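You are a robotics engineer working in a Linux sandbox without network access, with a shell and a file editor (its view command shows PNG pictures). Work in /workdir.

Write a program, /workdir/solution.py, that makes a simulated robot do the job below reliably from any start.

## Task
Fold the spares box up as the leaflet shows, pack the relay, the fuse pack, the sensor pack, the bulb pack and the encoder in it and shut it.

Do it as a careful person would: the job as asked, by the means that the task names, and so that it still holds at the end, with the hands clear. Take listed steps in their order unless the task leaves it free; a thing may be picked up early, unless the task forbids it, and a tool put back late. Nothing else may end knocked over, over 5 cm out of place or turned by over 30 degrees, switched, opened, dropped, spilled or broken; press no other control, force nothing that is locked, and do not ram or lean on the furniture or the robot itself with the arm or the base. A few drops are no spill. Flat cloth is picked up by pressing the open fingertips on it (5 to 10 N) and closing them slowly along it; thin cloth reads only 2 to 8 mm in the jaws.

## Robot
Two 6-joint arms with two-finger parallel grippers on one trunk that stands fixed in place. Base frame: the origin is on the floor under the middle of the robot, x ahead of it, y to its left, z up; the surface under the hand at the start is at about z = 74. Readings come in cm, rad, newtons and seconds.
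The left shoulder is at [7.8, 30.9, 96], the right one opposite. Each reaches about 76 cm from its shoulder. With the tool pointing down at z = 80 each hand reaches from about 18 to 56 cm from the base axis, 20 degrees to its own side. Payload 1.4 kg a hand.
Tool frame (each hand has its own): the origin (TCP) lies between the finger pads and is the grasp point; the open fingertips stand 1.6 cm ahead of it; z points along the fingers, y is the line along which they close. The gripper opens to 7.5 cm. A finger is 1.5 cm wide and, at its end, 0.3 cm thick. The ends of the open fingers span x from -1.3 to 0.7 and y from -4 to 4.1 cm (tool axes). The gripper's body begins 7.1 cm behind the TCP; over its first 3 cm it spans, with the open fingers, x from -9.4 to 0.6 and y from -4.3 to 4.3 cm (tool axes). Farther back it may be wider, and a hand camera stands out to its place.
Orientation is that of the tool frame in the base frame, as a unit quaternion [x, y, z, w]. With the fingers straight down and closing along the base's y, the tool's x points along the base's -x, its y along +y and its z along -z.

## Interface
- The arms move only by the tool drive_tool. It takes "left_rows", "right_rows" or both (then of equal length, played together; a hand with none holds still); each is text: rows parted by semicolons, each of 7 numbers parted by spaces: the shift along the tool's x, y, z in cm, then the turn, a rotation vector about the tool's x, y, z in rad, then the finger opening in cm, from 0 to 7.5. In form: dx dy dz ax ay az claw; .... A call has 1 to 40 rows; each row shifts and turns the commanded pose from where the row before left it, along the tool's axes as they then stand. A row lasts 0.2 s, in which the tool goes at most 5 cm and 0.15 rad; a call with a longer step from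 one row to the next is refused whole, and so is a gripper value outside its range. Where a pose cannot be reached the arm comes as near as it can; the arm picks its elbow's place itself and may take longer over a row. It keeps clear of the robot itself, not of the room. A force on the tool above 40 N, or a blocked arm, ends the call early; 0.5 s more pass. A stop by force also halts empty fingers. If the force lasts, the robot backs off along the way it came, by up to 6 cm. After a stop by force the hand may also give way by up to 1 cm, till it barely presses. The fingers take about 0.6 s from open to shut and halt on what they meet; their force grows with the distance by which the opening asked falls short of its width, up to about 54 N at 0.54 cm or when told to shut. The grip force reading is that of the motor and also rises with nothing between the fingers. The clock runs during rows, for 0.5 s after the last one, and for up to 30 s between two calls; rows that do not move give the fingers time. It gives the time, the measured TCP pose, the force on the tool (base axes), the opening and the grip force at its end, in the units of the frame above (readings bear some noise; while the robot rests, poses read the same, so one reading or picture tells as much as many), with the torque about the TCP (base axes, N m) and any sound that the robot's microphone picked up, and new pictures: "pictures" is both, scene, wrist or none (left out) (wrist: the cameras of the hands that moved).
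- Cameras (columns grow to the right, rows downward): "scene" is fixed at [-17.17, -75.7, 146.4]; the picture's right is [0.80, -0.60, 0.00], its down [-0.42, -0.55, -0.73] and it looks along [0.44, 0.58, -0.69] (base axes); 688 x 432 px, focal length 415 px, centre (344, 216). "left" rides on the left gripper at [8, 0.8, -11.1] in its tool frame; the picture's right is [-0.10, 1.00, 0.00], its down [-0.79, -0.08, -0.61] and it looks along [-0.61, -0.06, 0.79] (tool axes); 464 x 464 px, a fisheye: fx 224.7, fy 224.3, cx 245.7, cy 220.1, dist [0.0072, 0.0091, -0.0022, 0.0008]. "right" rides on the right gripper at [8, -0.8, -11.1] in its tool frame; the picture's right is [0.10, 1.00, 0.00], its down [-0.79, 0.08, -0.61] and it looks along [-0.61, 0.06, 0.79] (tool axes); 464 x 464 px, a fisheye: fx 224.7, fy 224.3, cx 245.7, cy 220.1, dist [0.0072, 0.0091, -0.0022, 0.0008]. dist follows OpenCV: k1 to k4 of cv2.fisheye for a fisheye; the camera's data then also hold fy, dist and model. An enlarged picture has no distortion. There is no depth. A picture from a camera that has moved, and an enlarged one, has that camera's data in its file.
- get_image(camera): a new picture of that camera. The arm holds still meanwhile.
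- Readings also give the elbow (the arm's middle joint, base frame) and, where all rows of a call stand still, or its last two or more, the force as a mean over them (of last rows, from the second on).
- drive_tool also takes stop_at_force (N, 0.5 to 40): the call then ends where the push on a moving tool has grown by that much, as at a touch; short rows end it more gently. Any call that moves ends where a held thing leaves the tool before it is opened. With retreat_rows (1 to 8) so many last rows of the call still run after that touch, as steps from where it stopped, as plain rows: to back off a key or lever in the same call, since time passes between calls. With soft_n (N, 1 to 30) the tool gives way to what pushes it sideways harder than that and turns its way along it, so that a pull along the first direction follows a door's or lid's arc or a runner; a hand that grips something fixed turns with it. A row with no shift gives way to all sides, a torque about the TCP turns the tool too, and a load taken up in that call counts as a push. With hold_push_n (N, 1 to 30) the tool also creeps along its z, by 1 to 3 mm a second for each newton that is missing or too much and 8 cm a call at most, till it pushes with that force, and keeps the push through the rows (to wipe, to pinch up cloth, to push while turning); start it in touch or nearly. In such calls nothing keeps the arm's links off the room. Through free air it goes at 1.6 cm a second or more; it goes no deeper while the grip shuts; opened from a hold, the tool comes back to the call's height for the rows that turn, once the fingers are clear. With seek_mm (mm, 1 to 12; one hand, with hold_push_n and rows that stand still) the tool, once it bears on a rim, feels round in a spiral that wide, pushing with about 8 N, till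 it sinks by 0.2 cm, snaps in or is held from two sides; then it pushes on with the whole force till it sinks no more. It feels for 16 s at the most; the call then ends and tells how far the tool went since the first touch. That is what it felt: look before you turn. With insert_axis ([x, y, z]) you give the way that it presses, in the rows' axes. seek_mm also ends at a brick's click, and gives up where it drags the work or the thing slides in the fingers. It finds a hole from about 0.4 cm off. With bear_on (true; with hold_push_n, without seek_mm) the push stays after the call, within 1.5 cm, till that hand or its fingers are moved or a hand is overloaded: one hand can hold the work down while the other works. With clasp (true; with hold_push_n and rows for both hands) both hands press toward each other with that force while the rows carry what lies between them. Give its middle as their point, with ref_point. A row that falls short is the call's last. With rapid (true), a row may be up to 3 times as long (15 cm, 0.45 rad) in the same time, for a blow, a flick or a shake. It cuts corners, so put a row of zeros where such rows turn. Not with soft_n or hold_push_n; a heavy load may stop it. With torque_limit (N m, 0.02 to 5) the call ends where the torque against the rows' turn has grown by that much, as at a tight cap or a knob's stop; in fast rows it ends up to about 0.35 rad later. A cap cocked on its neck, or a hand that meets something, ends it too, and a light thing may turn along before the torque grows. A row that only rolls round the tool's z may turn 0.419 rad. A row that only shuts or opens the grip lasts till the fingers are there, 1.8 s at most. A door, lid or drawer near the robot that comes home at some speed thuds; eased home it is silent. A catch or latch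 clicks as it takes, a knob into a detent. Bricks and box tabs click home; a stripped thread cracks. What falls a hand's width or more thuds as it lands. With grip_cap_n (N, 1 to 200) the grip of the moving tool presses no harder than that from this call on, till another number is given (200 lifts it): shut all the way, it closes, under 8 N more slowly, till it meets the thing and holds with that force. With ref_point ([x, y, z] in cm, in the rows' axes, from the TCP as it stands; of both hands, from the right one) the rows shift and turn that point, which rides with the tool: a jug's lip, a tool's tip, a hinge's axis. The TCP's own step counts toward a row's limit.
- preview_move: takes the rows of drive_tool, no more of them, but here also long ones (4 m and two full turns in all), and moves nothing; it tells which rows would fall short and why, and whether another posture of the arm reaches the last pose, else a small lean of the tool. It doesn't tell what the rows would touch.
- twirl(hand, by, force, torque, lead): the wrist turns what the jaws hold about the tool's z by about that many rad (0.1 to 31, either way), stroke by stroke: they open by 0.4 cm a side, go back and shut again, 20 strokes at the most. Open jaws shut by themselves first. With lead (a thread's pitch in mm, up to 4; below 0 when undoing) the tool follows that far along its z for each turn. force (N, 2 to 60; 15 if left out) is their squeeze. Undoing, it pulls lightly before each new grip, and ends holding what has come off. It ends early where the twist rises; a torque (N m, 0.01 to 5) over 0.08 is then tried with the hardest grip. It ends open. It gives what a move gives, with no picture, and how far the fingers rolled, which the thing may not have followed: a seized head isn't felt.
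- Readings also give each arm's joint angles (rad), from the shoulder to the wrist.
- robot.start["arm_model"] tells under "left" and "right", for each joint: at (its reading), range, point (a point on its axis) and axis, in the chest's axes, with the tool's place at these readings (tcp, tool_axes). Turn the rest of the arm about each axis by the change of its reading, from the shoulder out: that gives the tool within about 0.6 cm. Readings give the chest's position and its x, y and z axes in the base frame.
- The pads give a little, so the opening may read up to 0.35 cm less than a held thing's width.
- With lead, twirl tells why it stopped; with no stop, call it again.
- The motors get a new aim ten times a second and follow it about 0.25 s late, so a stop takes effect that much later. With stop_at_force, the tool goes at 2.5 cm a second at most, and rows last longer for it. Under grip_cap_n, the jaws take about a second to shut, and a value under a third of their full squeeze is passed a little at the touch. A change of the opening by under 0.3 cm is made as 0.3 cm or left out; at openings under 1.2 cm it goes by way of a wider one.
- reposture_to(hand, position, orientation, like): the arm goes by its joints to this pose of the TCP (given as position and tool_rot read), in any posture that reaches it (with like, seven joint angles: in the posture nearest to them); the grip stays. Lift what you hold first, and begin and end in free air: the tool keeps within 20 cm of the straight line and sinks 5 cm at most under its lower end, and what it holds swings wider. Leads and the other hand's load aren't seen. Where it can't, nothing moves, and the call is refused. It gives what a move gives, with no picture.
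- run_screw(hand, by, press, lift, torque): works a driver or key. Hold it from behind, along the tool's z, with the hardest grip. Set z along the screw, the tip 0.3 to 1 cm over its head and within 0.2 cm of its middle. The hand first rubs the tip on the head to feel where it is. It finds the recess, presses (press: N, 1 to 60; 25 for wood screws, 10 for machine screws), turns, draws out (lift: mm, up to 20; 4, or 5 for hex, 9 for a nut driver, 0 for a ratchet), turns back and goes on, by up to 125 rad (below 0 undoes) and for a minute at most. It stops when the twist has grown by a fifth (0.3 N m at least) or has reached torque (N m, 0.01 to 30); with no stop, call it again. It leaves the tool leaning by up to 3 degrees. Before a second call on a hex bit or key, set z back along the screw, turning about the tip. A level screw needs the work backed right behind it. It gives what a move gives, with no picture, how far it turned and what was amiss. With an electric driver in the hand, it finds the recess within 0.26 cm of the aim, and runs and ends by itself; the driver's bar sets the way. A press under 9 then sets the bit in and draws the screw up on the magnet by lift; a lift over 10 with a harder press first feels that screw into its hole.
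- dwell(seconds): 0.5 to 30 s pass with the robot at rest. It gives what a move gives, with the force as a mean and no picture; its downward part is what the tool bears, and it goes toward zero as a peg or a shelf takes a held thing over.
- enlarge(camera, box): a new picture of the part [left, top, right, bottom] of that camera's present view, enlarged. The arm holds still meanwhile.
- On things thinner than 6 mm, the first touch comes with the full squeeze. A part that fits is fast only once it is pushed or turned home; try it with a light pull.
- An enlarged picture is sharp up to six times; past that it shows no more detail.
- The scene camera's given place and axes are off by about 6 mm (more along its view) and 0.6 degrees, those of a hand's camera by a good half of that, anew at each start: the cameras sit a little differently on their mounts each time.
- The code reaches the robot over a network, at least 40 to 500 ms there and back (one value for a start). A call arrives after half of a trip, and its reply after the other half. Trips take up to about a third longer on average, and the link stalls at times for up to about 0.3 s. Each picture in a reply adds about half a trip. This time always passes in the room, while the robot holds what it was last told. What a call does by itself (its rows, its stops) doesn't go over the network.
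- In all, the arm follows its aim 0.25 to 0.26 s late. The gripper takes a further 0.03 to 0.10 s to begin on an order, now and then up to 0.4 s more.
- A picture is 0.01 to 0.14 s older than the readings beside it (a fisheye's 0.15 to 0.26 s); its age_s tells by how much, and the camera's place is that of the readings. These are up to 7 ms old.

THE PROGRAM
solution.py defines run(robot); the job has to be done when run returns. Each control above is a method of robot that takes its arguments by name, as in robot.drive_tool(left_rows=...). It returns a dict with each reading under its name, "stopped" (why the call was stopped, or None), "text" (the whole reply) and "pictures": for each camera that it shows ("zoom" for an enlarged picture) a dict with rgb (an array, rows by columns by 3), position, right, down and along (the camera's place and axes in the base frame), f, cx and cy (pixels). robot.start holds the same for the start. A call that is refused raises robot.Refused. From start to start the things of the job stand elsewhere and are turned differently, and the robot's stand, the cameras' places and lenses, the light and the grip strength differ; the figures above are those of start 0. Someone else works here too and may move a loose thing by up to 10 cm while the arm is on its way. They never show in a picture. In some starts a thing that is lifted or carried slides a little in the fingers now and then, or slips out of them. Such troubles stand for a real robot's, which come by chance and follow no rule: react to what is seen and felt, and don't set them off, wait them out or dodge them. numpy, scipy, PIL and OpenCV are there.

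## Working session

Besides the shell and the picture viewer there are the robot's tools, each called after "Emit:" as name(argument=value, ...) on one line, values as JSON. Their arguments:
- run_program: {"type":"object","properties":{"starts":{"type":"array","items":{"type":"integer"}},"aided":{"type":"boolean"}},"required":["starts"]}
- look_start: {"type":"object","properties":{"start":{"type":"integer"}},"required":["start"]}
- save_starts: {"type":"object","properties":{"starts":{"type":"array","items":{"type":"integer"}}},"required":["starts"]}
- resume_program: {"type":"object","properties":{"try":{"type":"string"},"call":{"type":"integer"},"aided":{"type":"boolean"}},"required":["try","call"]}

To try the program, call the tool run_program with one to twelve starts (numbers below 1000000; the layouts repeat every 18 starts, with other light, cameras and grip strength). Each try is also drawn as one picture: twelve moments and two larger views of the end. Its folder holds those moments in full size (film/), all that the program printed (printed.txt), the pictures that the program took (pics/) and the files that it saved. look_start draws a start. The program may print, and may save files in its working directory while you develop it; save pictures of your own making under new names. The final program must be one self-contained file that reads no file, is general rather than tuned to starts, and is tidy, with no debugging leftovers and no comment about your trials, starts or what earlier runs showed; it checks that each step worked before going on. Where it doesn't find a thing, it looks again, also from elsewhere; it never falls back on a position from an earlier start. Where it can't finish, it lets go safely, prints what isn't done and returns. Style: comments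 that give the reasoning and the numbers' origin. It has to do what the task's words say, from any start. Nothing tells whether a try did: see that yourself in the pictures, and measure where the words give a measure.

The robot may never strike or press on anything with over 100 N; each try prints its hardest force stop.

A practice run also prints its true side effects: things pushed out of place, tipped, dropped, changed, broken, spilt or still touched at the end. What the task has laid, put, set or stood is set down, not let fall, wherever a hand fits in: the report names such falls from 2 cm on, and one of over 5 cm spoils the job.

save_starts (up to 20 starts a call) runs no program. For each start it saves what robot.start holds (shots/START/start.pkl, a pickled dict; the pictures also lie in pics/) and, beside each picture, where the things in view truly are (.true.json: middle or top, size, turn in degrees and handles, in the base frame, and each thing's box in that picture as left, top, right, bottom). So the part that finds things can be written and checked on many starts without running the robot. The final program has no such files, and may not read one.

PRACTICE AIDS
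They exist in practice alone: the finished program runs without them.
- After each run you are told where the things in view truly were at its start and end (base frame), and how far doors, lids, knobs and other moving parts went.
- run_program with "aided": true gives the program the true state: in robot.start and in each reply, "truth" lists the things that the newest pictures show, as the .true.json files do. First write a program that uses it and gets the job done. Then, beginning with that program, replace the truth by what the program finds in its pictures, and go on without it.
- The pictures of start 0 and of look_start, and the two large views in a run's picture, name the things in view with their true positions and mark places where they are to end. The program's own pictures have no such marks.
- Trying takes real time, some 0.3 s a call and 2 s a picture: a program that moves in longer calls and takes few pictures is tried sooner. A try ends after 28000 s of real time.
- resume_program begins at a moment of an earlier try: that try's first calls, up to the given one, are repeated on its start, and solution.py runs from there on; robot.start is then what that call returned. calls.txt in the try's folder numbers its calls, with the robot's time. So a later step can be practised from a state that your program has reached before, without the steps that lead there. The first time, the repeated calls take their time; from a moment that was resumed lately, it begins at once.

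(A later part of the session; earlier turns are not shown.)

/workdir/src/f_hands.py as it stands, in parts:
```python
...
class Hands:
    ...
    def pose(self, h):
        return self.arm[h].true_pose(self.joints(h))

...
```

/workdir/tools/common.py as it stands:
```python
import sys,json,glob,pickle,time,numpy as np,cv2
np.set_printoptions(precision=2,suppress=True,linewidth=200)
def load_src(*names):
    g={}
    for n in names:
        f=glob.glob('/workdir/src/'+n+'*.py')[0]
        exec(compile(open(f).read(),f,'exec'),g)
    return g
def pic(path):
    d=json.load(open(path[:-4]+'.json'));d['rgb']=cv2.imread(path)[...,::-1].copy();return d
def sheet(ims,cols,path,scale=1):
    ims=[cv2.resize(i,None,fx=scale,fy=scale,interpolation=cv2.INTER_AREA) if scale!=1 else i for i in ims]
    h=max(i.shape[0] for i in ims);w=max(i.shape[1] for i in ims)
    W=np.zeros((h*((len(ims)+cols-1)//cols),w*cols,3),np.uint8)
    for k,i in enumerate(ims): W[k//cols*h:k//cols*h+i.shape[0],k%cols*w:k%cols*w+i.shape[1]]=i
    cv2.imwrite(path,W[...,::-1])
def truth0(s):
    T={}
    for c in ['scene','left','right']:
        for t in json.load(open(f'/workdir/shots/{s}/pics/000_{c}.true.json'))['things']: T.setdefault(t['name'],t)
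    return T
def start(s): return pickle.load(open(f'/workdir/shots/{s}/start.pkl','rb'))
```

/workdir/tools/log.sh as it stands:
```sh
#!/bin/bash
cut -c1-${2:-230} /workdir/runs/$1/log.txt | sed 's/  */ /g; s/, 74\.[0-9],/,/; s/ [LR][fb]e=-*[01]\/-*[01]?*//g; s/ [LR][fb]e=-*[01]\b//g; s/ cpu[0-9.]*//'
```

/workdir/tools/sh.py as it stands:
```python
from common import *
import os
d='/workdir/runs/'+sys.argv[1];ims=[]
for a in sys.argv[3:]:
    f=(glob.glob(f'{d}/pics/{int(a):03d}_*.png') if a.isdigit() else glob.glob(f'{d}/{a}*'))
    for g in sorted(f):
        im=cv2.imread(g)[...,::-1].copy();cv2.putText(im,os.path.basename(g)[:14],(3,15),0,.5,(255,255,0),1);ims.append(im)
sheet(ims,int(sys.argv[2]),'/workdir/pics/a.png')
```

```bash
cd /workdir; ls runs | tail -6; for s in 17 6; do tools/log.sh 036_start$s | grep -v "bear\|down \|squeeze" | cut -c1-180 | sed 's/ in \[.*F \[[^]]*\]//; s/ at \[[^)]*)//'; done
```

```text
036_start11
036_start17
036_start3
036_start5
036_start6
036_start8
CK 36 survey 89s
right side right 5 1 0 42 inset 2.08
 look[39 103s] r ok d [ 0.02 -0.17 -0.02] 0.1
 lift 56 tilt 41 op 6.02: T[45 118s] (39.6, -12.4, 154.0, 0) Rside=60
 [46] STOP stopped (right hand): the force on the tool passed its limit at 40 N (the readings are from after the stop); the commanded pose is now the measured one
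 [48] right hand out of reach, approached as far as the arm can: row 2 (row 2: joint 4 at its end (1 is at the shoulder); short by 2.7 cm and 0.052 rad)
 look[49 124s] r ok d [-0.64 0.25 0.06] -0.4 Rside=24/25
right side right 5 1 0 42 inset 2.52
 look[52 129s] r ok d [ 0.1 -0.24 -0.01] 0.5 front=1/0 Rside=25/25
 lift 73 tilt 33 op 5.34: T[57 138s] (40.3, -12.8, 154.0, 0) Rside=77
 look[61 147s] r ok d [-0.06 0.11 -0.04] 0.0 Rside=44/43
right side right 5 1 0 42 inset 3.37
 swept tilt 37 op 2.1 r 2.2 hold 10: T[66 159s] (40.4, -12.9, 154.0, 0) Rside=138 Rbe=-6 Rfe=-6
 look[70 175s] r ok d [-0.06 0.03 0.02] 0.1 Rside=82/82/?
left side right 5 -1 0 42 inset 2.08
 look[72 180s] r ok d [-0.03 0.52 -0.1 ] 0.1 Rside=83/82
 lift 56 tilt 39 op 6.25: T[79 192s] (40.4, -13.0, 154.0, 0) Lside=23 Rside=82
 look[83 201s] r ok d [0.18 0.12 0.04] -0.4 Rside=84/82 Lside=26/23
left side right 5 -1 0 42 inset 2.48
 lift 71 tilt 29 op 5.98: T[91 215s] (40.1, -13.0, 154.0, 0) Lside=72 Rside=82
 look[95 224s] r ok d [0.17 0.07 0.04] -0.1 Rside=84/82 Lside=43/41
left side right 5 -1 0 42 inset 3.28
 [100] STOP stopped in row 20 (right hand): the held thing left the tool; the commanded pose is now the measured one
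 swept tilt 36 op 2.0 r 2.1 hold 10: T[100 236s] (39.4, -12.6, 153.0, 0) Lside=113 Rside=82
 look[103 240s] r ok d [2.26 0.2 0.02] -0.2 Rside=83/82 Lside=71/72
left side right 2.5 -1 0 42 inset 5.39
 swept tilt 34 op 3.3 r 3.3 hold 10: T[110 253s] (37.2, -11.7, 155.0, 0) Lside=137 Lbe=-4 Lfe=-4 Rside
 look[114 270s] r ok d [ 0.94 -0.1 0. ] 1.1 Rside=83/82 Lside=82/80
left side right 2.5 -1 0 42 inset 5.60
 swept tilt 32 op 3.4 r 3.3 hold 10: T[120 281s] (36.9, -11.7, 155.0, 0) Lside=140 Lbe=-10 Lfe=-10 R
 look[124 297s] r ok d [ 0.42 0.27 -0. ] -0.1 back=1/-0 Rside=83/82 Lside=85/84
CK 124 sides 297s
left front ear right 1 30
 look[126 304s] r ok d [ 0.3 -0.28 -0.06] 0.3 Rside=83/82 Lside=85/84
 T[130 311s] a=22 (36.4, -11.7, 154.0, 0) Lfe=14 Lside=96 Rside=82
 T[131 312s] a=45 (36.4, -11.7, 155.0, 0) Lfe=27 Lside=97 front=-2 top=2 Rside=82
 T[132 314s] a=90 (36.1, -14.4, 168.0, 0) Lfe=29 Lside=97 front=-2 top=2 Rside=82
 T[133 317s] a=150 (40.0, -19.7, -162.0, 0) Lfe=82 Lside=88 top=1 Rside=82
 look[137 333s] r BAD d [0. 0. 0.] 0.0 top=-0/1 Rside=83/82 Lside=85/75/69
left front ear right 1 30
 look[139 337s] r BAD d [0. 0. 0.] 0.0 top=-0/1 Rside=83/82? Lside=75/75 Lfe=69/69
 T[147 348s] a=22 (39.9, -19.9, -163.0, 0) Lfe=56 Lside=75 top=1 Rside=82
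 T[148 349s] a=45 (39.9, -19.9, -163.0, 0) Lfe=56 Lside=75 top=1 Rside=82
 T[149 350s] a=90 (39.9, -19.9, -163.0, 0) Lfe=56 Lside=75 top=1 Rside=82
 T[150 353s] a=150 (39.9, -19.9, -163.0, 0) Lfe=90 Lside=78 top=1 Rside=82
 look[154 370s] r BAD d [0. 0. 0.] 0.0 top=-0/1 Rside=83/82 Lside=75/78 Lfe=69/69
draw right side right 0 1 0 [ 37.26 -11.63] 154.37298602022602
 look[156 377s] r BAD d [0. 0. 0.] 0.0 top=-0/1 Rside=83/82 Lside=78/78 Lfe=69/69
 drawn:
 look[162 385s] r ok d [-6.76 5.77 -0.06] 42.3 front=1/0 top=0/1 Rside=82/82 Lside=79/78 Lfe=69/69
draw right side right -4 1 0 [ 40.85 -19.75] -163.28665985179794
 look[164 390s] r ok d [-0.01 0.15 0.02] -0.3 front=2/0 top=0/1 Rside=83/82 Lside=79/78 Lfe=69/69
 drawn:
 look[173 401s] r ok d [ 0.12 -0.04 -0.02] -0.7 front=2/0 top=0/1 Rside=83/82 Lside=79/78 Lfe=69/69
right front ear right 1 2
 look[175 404s] r ok d [ 0.17 0.22 -0.06] -0.1 front=2/0 top=0/1 Rside=82/82 Lside=80/78 Lfe=69/69
 T[180 412s] a=22 (41.6, -19.8, -164.0, 0) Rfe=22 Rside=94 top=1 Lfe=69 Lside=78
 T[181 413s] a=45 (41.7, -20.0, -165.0, 0) Rfe=27 Rside=95 top=1 Lfe=69 Lside=78
 T[182 415s] a=90 (41.9, -21.5, -172.0, 0) Rfe=81 Rside=92 top=1 Lfe=69 Lside=78
 [183] STOP stopped in row 5 (right hand): the force on the tool passed its limit at 40 N (the readings are from after the stop); the commanded pose is now the measured one
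 T[183 417s] a=150 (41.4, -22.6, -176.0, 0) Rfe=78 Rside=88 top=1 Lfe=69 Lside=78
 look[186 422s] r ok d [1.74 3.44 0.06] -8.7 front=1/0 top=-0/1 Rside=80/81 Rfe=54/54 Lside=80/78 Lfe=69/69
right front ear right 1 2
 T[192 432s] a=22 (40.9, -23.9, -173.0, 0) Rfe=54 Rside=81 top=1 Lfe=69 Lside=78
 T[193 433s] a=45 (40.9, -23.8, -173.0, 0) Rfe=54 Rside=81 top=1 Lfe=69 Lside=78
 T[194 435s] a=90 (40.9, -23.8, -173.0, 0) Rfe=112 Rside=81 top=1 Lfe=69 Lside=78
 T[195 438s] a=150 (40.9, -23.8, -173.0, 0) Rfe=147 Rside=81 top=1 Lfe=69 Lside=78
 look[199 453s] r ok d [ 0.4 -0.09 -0.01] 0.7 front=1/0 Rside=74/74 Rfe=89/88 Lside=79/78 Lfe=69/69
CK 199 ears 453s
inner right 2.5 1 0 42 inset 1.90
 look[201 458s] r ok d [-0.01 0.07 -0.05] -0.2 Rside=75/74 Rfe=87/88 Lside=79/78 Lfe=69/69
 lift 51 tilt 39 op 6.21: T[208 473s] (40.5, -23.6, -172.0, 0) inner=16 top=39 Rfe=87 Lfe=69 Rside=74 Ls
 look[212 482s] r ok d [ 0.32 -0.06 -0.03] 0.6 top=17/17 inner=3/2 Rside=75/74 Rfe=87/88 Lside=80/78 Lfe=68/69
inner right 2.5 1 0 42 inset 2.19
 lift 72 tilt 36 op 5.69: T[218 494s] (40.3, -23.8, -172.0, 0) inner=18 top=56 Rfe=88 Lfe=69 Rside=74 Ls
 look[222 503s] r ok d [0.3 0.22 0.01] 0.7 top=25/29 inner=12/6 Rside=75/74 Rfe=87/88 Lside=81/78 Lfe=68/69
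inner right 2.5 1 0 42 inset 2.77
 swept tilt 36 op 1.7 r 1.8 hold 10: T[228 515s] (40.0, -24.1, -171.0, 0) inner=12 top=121 Rfe=88 Lfe
 look[232 531s] r ok d [0.22 3.04 0.03] 0.2 top=30/72 inner=12/7 lid=-1/-0? Rside=76/74 Rfe=87/88 Lside=82/78 Lfe=68/69
CK 232 inner 531s
CK 36 survey 93s
right side right 5 1 0 35 inset 2.08
 look[39 105s] r ok d [-0.03 -0.22 0.03] 0.2
 [45] STOP stopped in row 13 (right hand): the force on the tool passed its limit at 40 N (the readings are from after the stop); the commanded pose is now the measured one
 lift 48 tilt 35 op 6.21: T[45 120s] (41.4, -9.2, -175.0, 0) Rside=20
 look[48 124s] r ok d [-0.05 0.06 -0. ] -0.1 Rside=20/20
right side right 5 1 0 35 inset 2.36
 lift 68 tilt 35 op 5.46: T[55 135s] (41.6, -9.1, -175.0, 0) Rside=64
 look[59 144s] r ok d [-0.36 -0.05 -0.01] -0.2 front=1/0 Rside=34/33
right side right 5 1 0 35 inset 2.88
 swept tilt 29 op 1.9 r 1.6 hold 10: T[64 156s] (41.8, -9.1, -175.0, 0) Rside=123
 look[68 171s] r ok d [-0.11 -0.08 0. ] 0.0 front=1/0 Rside=72/72 Lfe=2/-0?
right side right 5 1 0 28 inset 5.41
 swept tilt 24 op 3.6 r 2.6 hold 10: T[72 182s] (41.8, -9.1, -175.0, 0) Rside=136 Rbe=-3 Rfe=-3
 look[76 197s] r ok d [-0.18 0.12 -0. ] -0.2 front=1/0 Rside=81/81 Lfe=2/-0?
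right side right 5 1 0 28 inset 5.60
 swept tilt 24 op 3.7 r 2.7 hold 10: T[80 208s] (42.0, -9.1, -175.0, 0) Rside=138 Rbe=-7 Rfe=-7
 look[84 223s] r ok d [-0.14 0.02 -0. ] -0.2 front=1/0 Rside=82/82 Lfe=2/-0?
draw right side right 4 1 0 [37.82 -9.27] -176.102650600873
 drawn:
 look[93 236s] r ok d [ 0.05 -0.23 -0.03] -0.2 front=1/0 Rside=83/82 Lfe=2/-0?
left side right 5 -1 0 42 inset 2.08
 look[95 240s] r ok d [-0.24 0.3 0.01] 0.0 Rside=83/82 Lfe=2/0
 [102] STOP stopped in row 14 (right hand): the force on the tool passed its limit at 40 N (the readings are from after the stop); the commanded pose is now the measured one
 lift 56 tilt 41 op 6.03: T[102 258s] (37.5, -9.2, -175.0, 0) Lside=26 Rside=82
 look[105 262s] r ok d [1.83 0.27 0.05] -0.2 front=1/0 Rside=83/82? Lside=26/25 Lfe=2/0
left side right 5 -1 0 42 inset 2.52
 look[108 266s] r ok d [ 0.04 -0.15 -0.04] 0.3 front=1/0 Rside=83/82 Lside=25/25 Lfe=2/0
 lift 73 tilt 29 op 5.87: T[115 276s] (36.6, -9.4, -176.0, 0) Lside=79 Rside=82
 look[119 285s] r ok d [0.13 0.19 0.01] -0.2 front=1/0 Rside=83/82 Lside=44/43
left side right 5 -1 0 42 inset 3.39
 swept tilt 37 op 2.1 r 2.2 hold 10: T[125 298s] (36.5, -9.5, -176.0, 0) Lside=139 Lbe=-8 Lfe=-8 Rsi
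 look[129 314s] r ok d [0.21 0.05 0.01] 0.1 Rside=82/82 Lside=83/83
CK 129 sides 314s
left front ear right 1 30
 look[131 320s] r ok d [-0.12 -0.08 -0.05] -0.1 Rside=82/82 Lside=84/83
 T[139 330s] a=22 (36.3, -9.6, -176.0, 0) Lfe=15 Lside=97 Rside=82
 T[140 331s] a=45 (36.3, -9.9, -174.0, 0) Lfe=22 Lside=97 front=-1 Rside=82
 T[141 333s] a=90 (37.2, -12.1, -164.0, 0) Lfe=58 Lside=92 top=1 Rside=82
 T[142 336s] a=150 (37.2, -12.1, -164.0, 0) Lfe=126 Lside=81 top=1 Rside=82
 look[146 352s] r ok d [-0.78 2.52 0.05] 11.8 front=1/0 top=0/1 Rside=82/82 Lside=79/78 Lfe=72/72
left front ear right 1 30
 T[152 362s] a=22 (37.2, -12.1, -164.0, 0) Lfe=72 Lside=78 top=1 Rside=82
 T[153 363s] a=45 (37.2, -12.0, -164.0, 0) Lfe=72 Lside=78 top=1 Rside=82
 T[154 364s] a=90 (37.2, -12.0, -164.0, 0) Lfe=86 Lside=78 top=1 Rside=82
 T[155 367s] a=150 (37.2, -12.0, -164.0, 0) Lfe=133 Lside=79 top=1 Rside=82
 look[159 383s] r ok d [ 0.03 0.03 -0.01] 0.1 front=1/0 top=0/1 Rside=82/82 Lside=81/79 Lfe=78/78
draw right side right -4 1 0 [ 38.9 -10.36] -172.3316019114074
 look[161 390s] r ok d [ 0.25 -0.2 -0.06] -0.1 front=2/0 top=0/1 Rside=83/82 Lside=79/79 Lfe=78/78
 drawn:
 look[169 400s] r ok d [ 0.21 -0.33 -0.03] 0.2 front=2/-0 top=0/1 Rside=83/82 Lside=79/79 Lfe=78/78
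right front ear left 1 2
 look[172 408s] l ok d [-0.23 0.18 -0.04] -0.1 front=1/-0 top=0/1 Rside=82/82 Lside=80/79 Lfe=78/78
 T[179 417s] a=22 (39.4, -9.9, -172.0, 0) Rfe=21 Rside=91 top=1 Lfe=78 Lside=79
 T[180 418s] a=45 (39.4, -9.9, -172.0, 0) Rfe=45 Rside=93 top=1 Lfe=78 Lside=79
 T[181 420s] a=90 (39.4, -9.9, -172.0, 0) Rfe=108 Rside=91 top=1 Lfe=78 Lside=79
 T[182 422s] a=150 (39.4, -9.9, -172.0, 0) Rfe=145 Rside=84 top=1 Lfe=78 Lside=79
 look[186 438s] l ok d [-0.03 -0.02 0.1 ] 0.1 front=1/0 top=0/1 Rside=78/78 Rfe=86/86 Lside=80/79 Lfe=79/78
CK 186 ears 438s
inner right 2.5 1 0 42 inset 1.90
 look[189 448s] r ok d [ 0.07 -0.06 -0.06] 0.2 front=1/0 top=0/1 lid=-1/-0? Rside=78/78 Rfe=85/86 Lside=79/79 Lfe=79/78 Lbe=-2/-1?
 lift 57 tilt 40 op 6.37: T[196 464s] (39.3, -9.7, -172.0, 0) inner=14 top=43 Rfe=86 Lfe=78 Rside=78 Lsi
 look[200 473s] r ok d [0.16 1.91 0.04] 1.7 front=1/-0 top=13/16 inner=1/-1 Rside=79/78 Rfe=85/86 Lside=79/79 Lfe=79/72 Lbe=-2/-
inner right 2.5 1 0 42 inset 2.07
 lift 75 tilt 42 op 5.78: T[208 486s] (39.5, -11.8, -170.0, 0) inner=13 top=65 Rfe=85 Lfe=72 Rside=78 Ls
 look[212 495s] r ok d [ 0.33 0.43 -0.02] 0.6 front=1/0 top=28/32 inner=3/-0 lid=-1/-0? Rside=78/78 Rfe=85/86 Lside=80/79 Lfe=79
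inner right 2.5 1 0 42 inset 2.64
 swept tilt 36 op 1.7 r 1.7 hold 10: T[218 507s] (39.4, -12.3, -169.0, 0) inner=7 top=127 Rfe=86 Lfe=80 
 look[222 523s] r ok d [ 0.12 1.24 -0.01] 0.5 front=1/-0 top=44/75 inner=22/1 lid=-1/-0? Rside=78/77 Rfe=85/86 Lside=80/79 Lfe=7
CK 222 inner 523s
```

```bash
cd /workdir && sed -n '150,157p;179,183p' runs/036_start6/calls.txt | cut -c1-150; ls runs/036_start6/pics | grep png | tr '\n' ' ' | tail -c 900
```

```text
150 357.2 s drive_tool
151 360.6 s drive_tool
152 361.9 s drive_tool
153 362.9 s drive_tool
154 364.5 s drive_tool
155 367.1 s drive_tool
156 377.7 s dwell
157 380.5 s drive_tool
179 416.9 s drive_tool
180 417.9 s drive_tool
181 419.5 s drive_tool
182 422.2 s drive_tool
183 432.8 s dwell
000_left.png 000_right.png 000_scene.png 006_right.png 008_right.png 011_right.png 014_right.png 017_right.png 020_right.png 022_right.png 025_right.png 029_left.png 032_left.png 035_left.png 038_left.png 041_left.png 044_left.png 046_left.png 049_left.png 053_right.png 061_right.png 065_right.png 073_right.png 078_right.png 084_right.png 090_right.png 095_right.png 100_right.png 105_right.png 110_right.png 120_right.png 122_right.png 130_right.png 134_right.png 137_right.png 145_right.png 149_right.png 156_right.png 161_right.png 163_right.png 172_right.png 173_right.png 174_right.png 175_right.png 180_right.png 186_right.png 187_right.png 188_right.png 189_right.png 194_right.png 197_right.png 205_right.png 208_left.png 216_left.png 217_left.png 218_left.png 219_left.png 224_left.png 227_right.png 235_right.png 239_right.png 247_right.png 252_right.png 258_right.png 263_right.png 
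```

```bash
cd /workdir/tools && python3 sh.py 036_start6 4 172 173 174 189 216 217 218 219
```

```text
(no output)
```

View /workdir/pics/a.png

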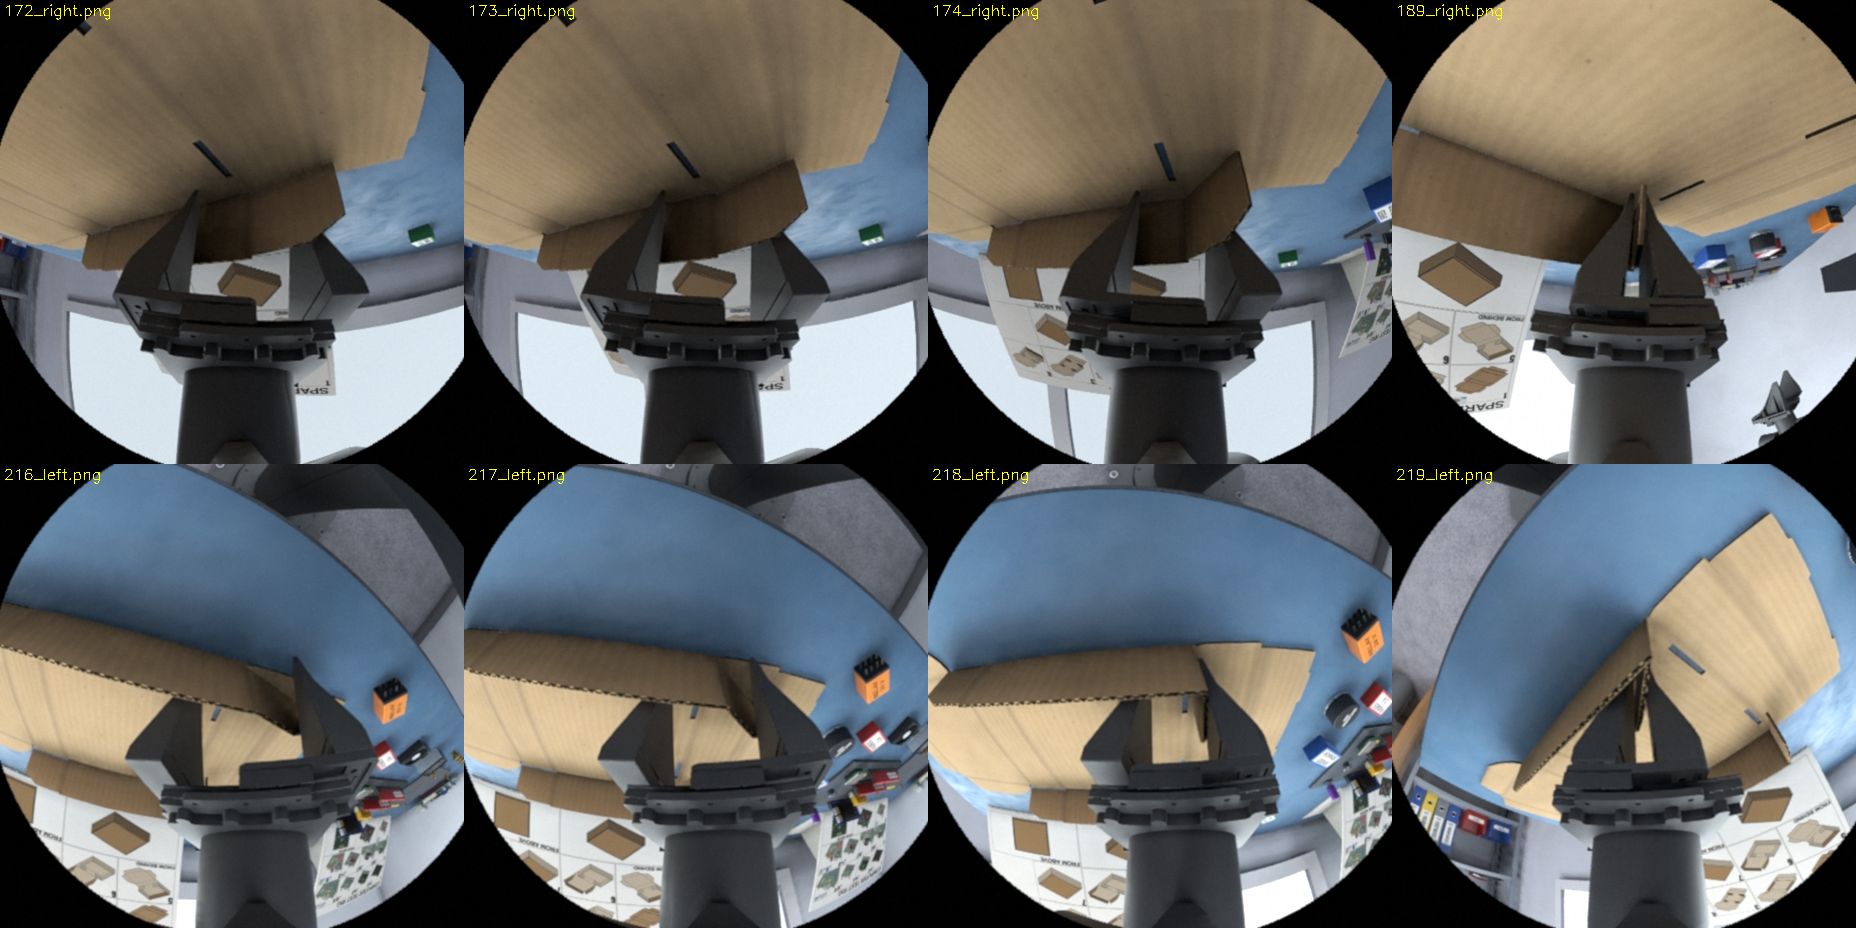

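```bash
cd /workdir && cat > tools/l.sh <<'EOF'
#!/bin/bash
# compact log: l.sh RUN [from-pattern]
/workdir/tools/log.sh $1 400 | sed -n "/${2:-.}/,\$p" | grep -v "bear \|down [0-9]\|squeeze" | sed 's/ at \[[^)]*)//; s/; the commanded pose.*//; s/ (the readings are.*//; s/stopped in //'
EOF
chmod +x tools/l.sh; for s in 8 11; do tools/l.sh 036_start$s "CK.*ears" | sed 's/ [LR]\(be\|fe\|side\)=[-0-9\/?]*//g' | cut -c1-190; done; tools/l.sh 036_start11 | grep -A45 "CK.*sides" | grep -v "look" | cut -c1-110 | head -24
```

```text
CK 191 ears 454s
inner right 2.5 1 0 42 inset 1.90
 look[194 465s] r ok d [-0.44 0.17 0.14] 0.1 front=2/0 top=1/1
 lift 57 tilt 42 op 6.15: in [-1.68 0.19 -0.48] out [2.54 0.21 3.14] tilt 40.6 op 5.56 g7 F [ 1 0 29] T[201 481s] (38.1, -11.0, 180.0, 0) inner=32 top=25
 look[205 490s] r ok d [0.24 0.51 0.01] 1.0 front=3/-0 top=16/8 inner=2/12
inner right 2.5 1 0 42 inset 2.21
 lift 72 tilt 35 op 5.73: in [-2.47 0.5 -0.44] out [1.83 0.55 2.42] tilt 33.5 op 5.16 g9 F [-3 -2 29] T[213 503s] (37.9, -11.7, -180.0, 0) inner=63 top=16
 look[217 512s] r ok d [ 0.14 0.23 -0.03] 0.3 front=3/-0 top=21/10 inner=20/34
inner right 2.5 1 0 42 inset 3.29
 swept tilt 36 op 2.0 r 2.1 hold 10: in [-3.81 0.72 -0.45] out [-2.22 0.69 0.69] tilt 35.6 op 1.96 g0 F [-4 1 30] T[223 524s] (37.8, -11.9, -179.0, 0) inner=123 top=30
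 look[227 540s] r ok d [ 0.27 1.82 -0.01] 0.5 front=3/0 top=22/13 inner=44/74
CK 227 inner 540s
CK 217 ears 450s
inner right 2.5 1 0 42 inset 1.90
 look[219 454s] r ok d [0.05 0.09 0. ] -0.1 front=1/0 top=-0/1
 [222] STOP row 1 (right hand): the force on the tool passed its limit at 40 N
 lift 52 tilt 41 op 5.96: in [-1.87 0.72 -0.47] out [2.18 0.64 3.06] tilt 41.1 op 5.38 g6 F [ 1 0 32] T[224 465s] (39.6, -18.7, 178.0, 0) inner=30 top=26
 look[228 474s] r ok d [ 0.28 0.83 -0. ] 1.1 top=16/8 inner=2/12
inner right 2.5 1 0 42 inset 2.19
 lift 72 tilt 36 op 5.67: in [-2.27 0.59 -0.36] out [1.83 0.56 2.62] tilt 36.0 op 5.07 g7 F [ 3 2 30] T[235 486s] (39.4, -19.4, 179.0, 0) inner=58 top=18
 look[239 495s] r ok d [-0. 0.4 0.02] 0.3 top=19/10 inner=22/31
inner right 2.5 1 0 42 inset 3.11
 swept tilt 36 op 1.9 r 2.0 hold 10: in [-3.56 0.37 -0.43] out [-2.07 0.35 0.62] tilt 35.0 op 1.82 g0 F [ 0 -1 31] T[245 508s] (39.4, -19.8, 179.0, 0) inner=127 top=26
 look[249 524s] r BAD d [0. 0. 0.] -0.0 top=10/12 inner=31/76
CK 249 inner 524s
CK 142 sides 320s
draw left side right 4 1 0 [ 33.97 -17.66] -177.32894674550633
 drawn: in [2.12 0.01 2.32] out [2.34 0.01 2.32] tilt 0.2 op 0.22 g54 F [0 0 0]
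draw left side right 4 1 0 [ 35.73 -17.58] -177.03316733883804
 drawn: in [ 1.85 -0.12 2.02] out [ 2.07 -0.12 2.01] tilt -0.2 op 0.22 g53 F [-1 1 0]
left front ear right 1 30
 T[173 360s] a=22 (35.2, -17.1, -176.0, 0) Lfe=21 Lside=81 Rside=82
 T[174 361s] a=45 (35.2, -17.1, -176.0, 0) Lfe=42 Lside=82 Rside=82
 T[175 362s] a=90 (35.2, -17.1, -176.0, 0) Lfe=80 Lside=78 Rside=82
 [176] STOP row 10 (right hand): the held thing left the tool
 T[176 366s] a=150 (35.6, -17.0, -174.0, 0) Lfe=131 Lside=67 Rside=82
left front ear right 1 30
 T[186 382s] a=22 (35.3, -17.5, -173.0, 0) Lfe=70 Lside=61 Rside=82
 T[187 383s] a=45 (35.3, -17.5, -173.0, 0) Lfe=70 Lside=61 Rside=82
 T[188 385s] a=90 (35.3, -17.5, -173.0, 0) Lfe=84 Lside=61 Rside=82
 T[189 387s] a=150 (35.5, -17.7, -172.0, 0) Lfe=125 Lside=60 Rside=82
draw right side right -4 1 0 [ 39.38 -17.95] -179.34723832863764
 drawn: in [-5.35 -0.31 2.14] out [-5.13 -0.34 2.14] tilt 0.3 op 0.22 g53 F [-4 -1 2]
right front ear right 1 2
 T[210 430s] a=22 (39.8, -17.8, -179.0, 0) Rfe=19 Rside=94 Lfe=71 Lside=59
 T[211 431s] a=45 (39.8, -17.8, -179.0, 0) Rfe=26 Rside=96 front=-1 top=1 Lfe=71 Lside=59
 T[212 432s] a=90 (40.0, -18.5, 177.0, 0) Rfe=71 Rside=92 top=1 Lfe=71 Lside=59
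 T[213 435s] a=150 (40.0, -18.5, 177.0, 0) Rfe=146 Rside=81 top=1 Lfe=71 Lside=59
CK 217 ears 450s
```

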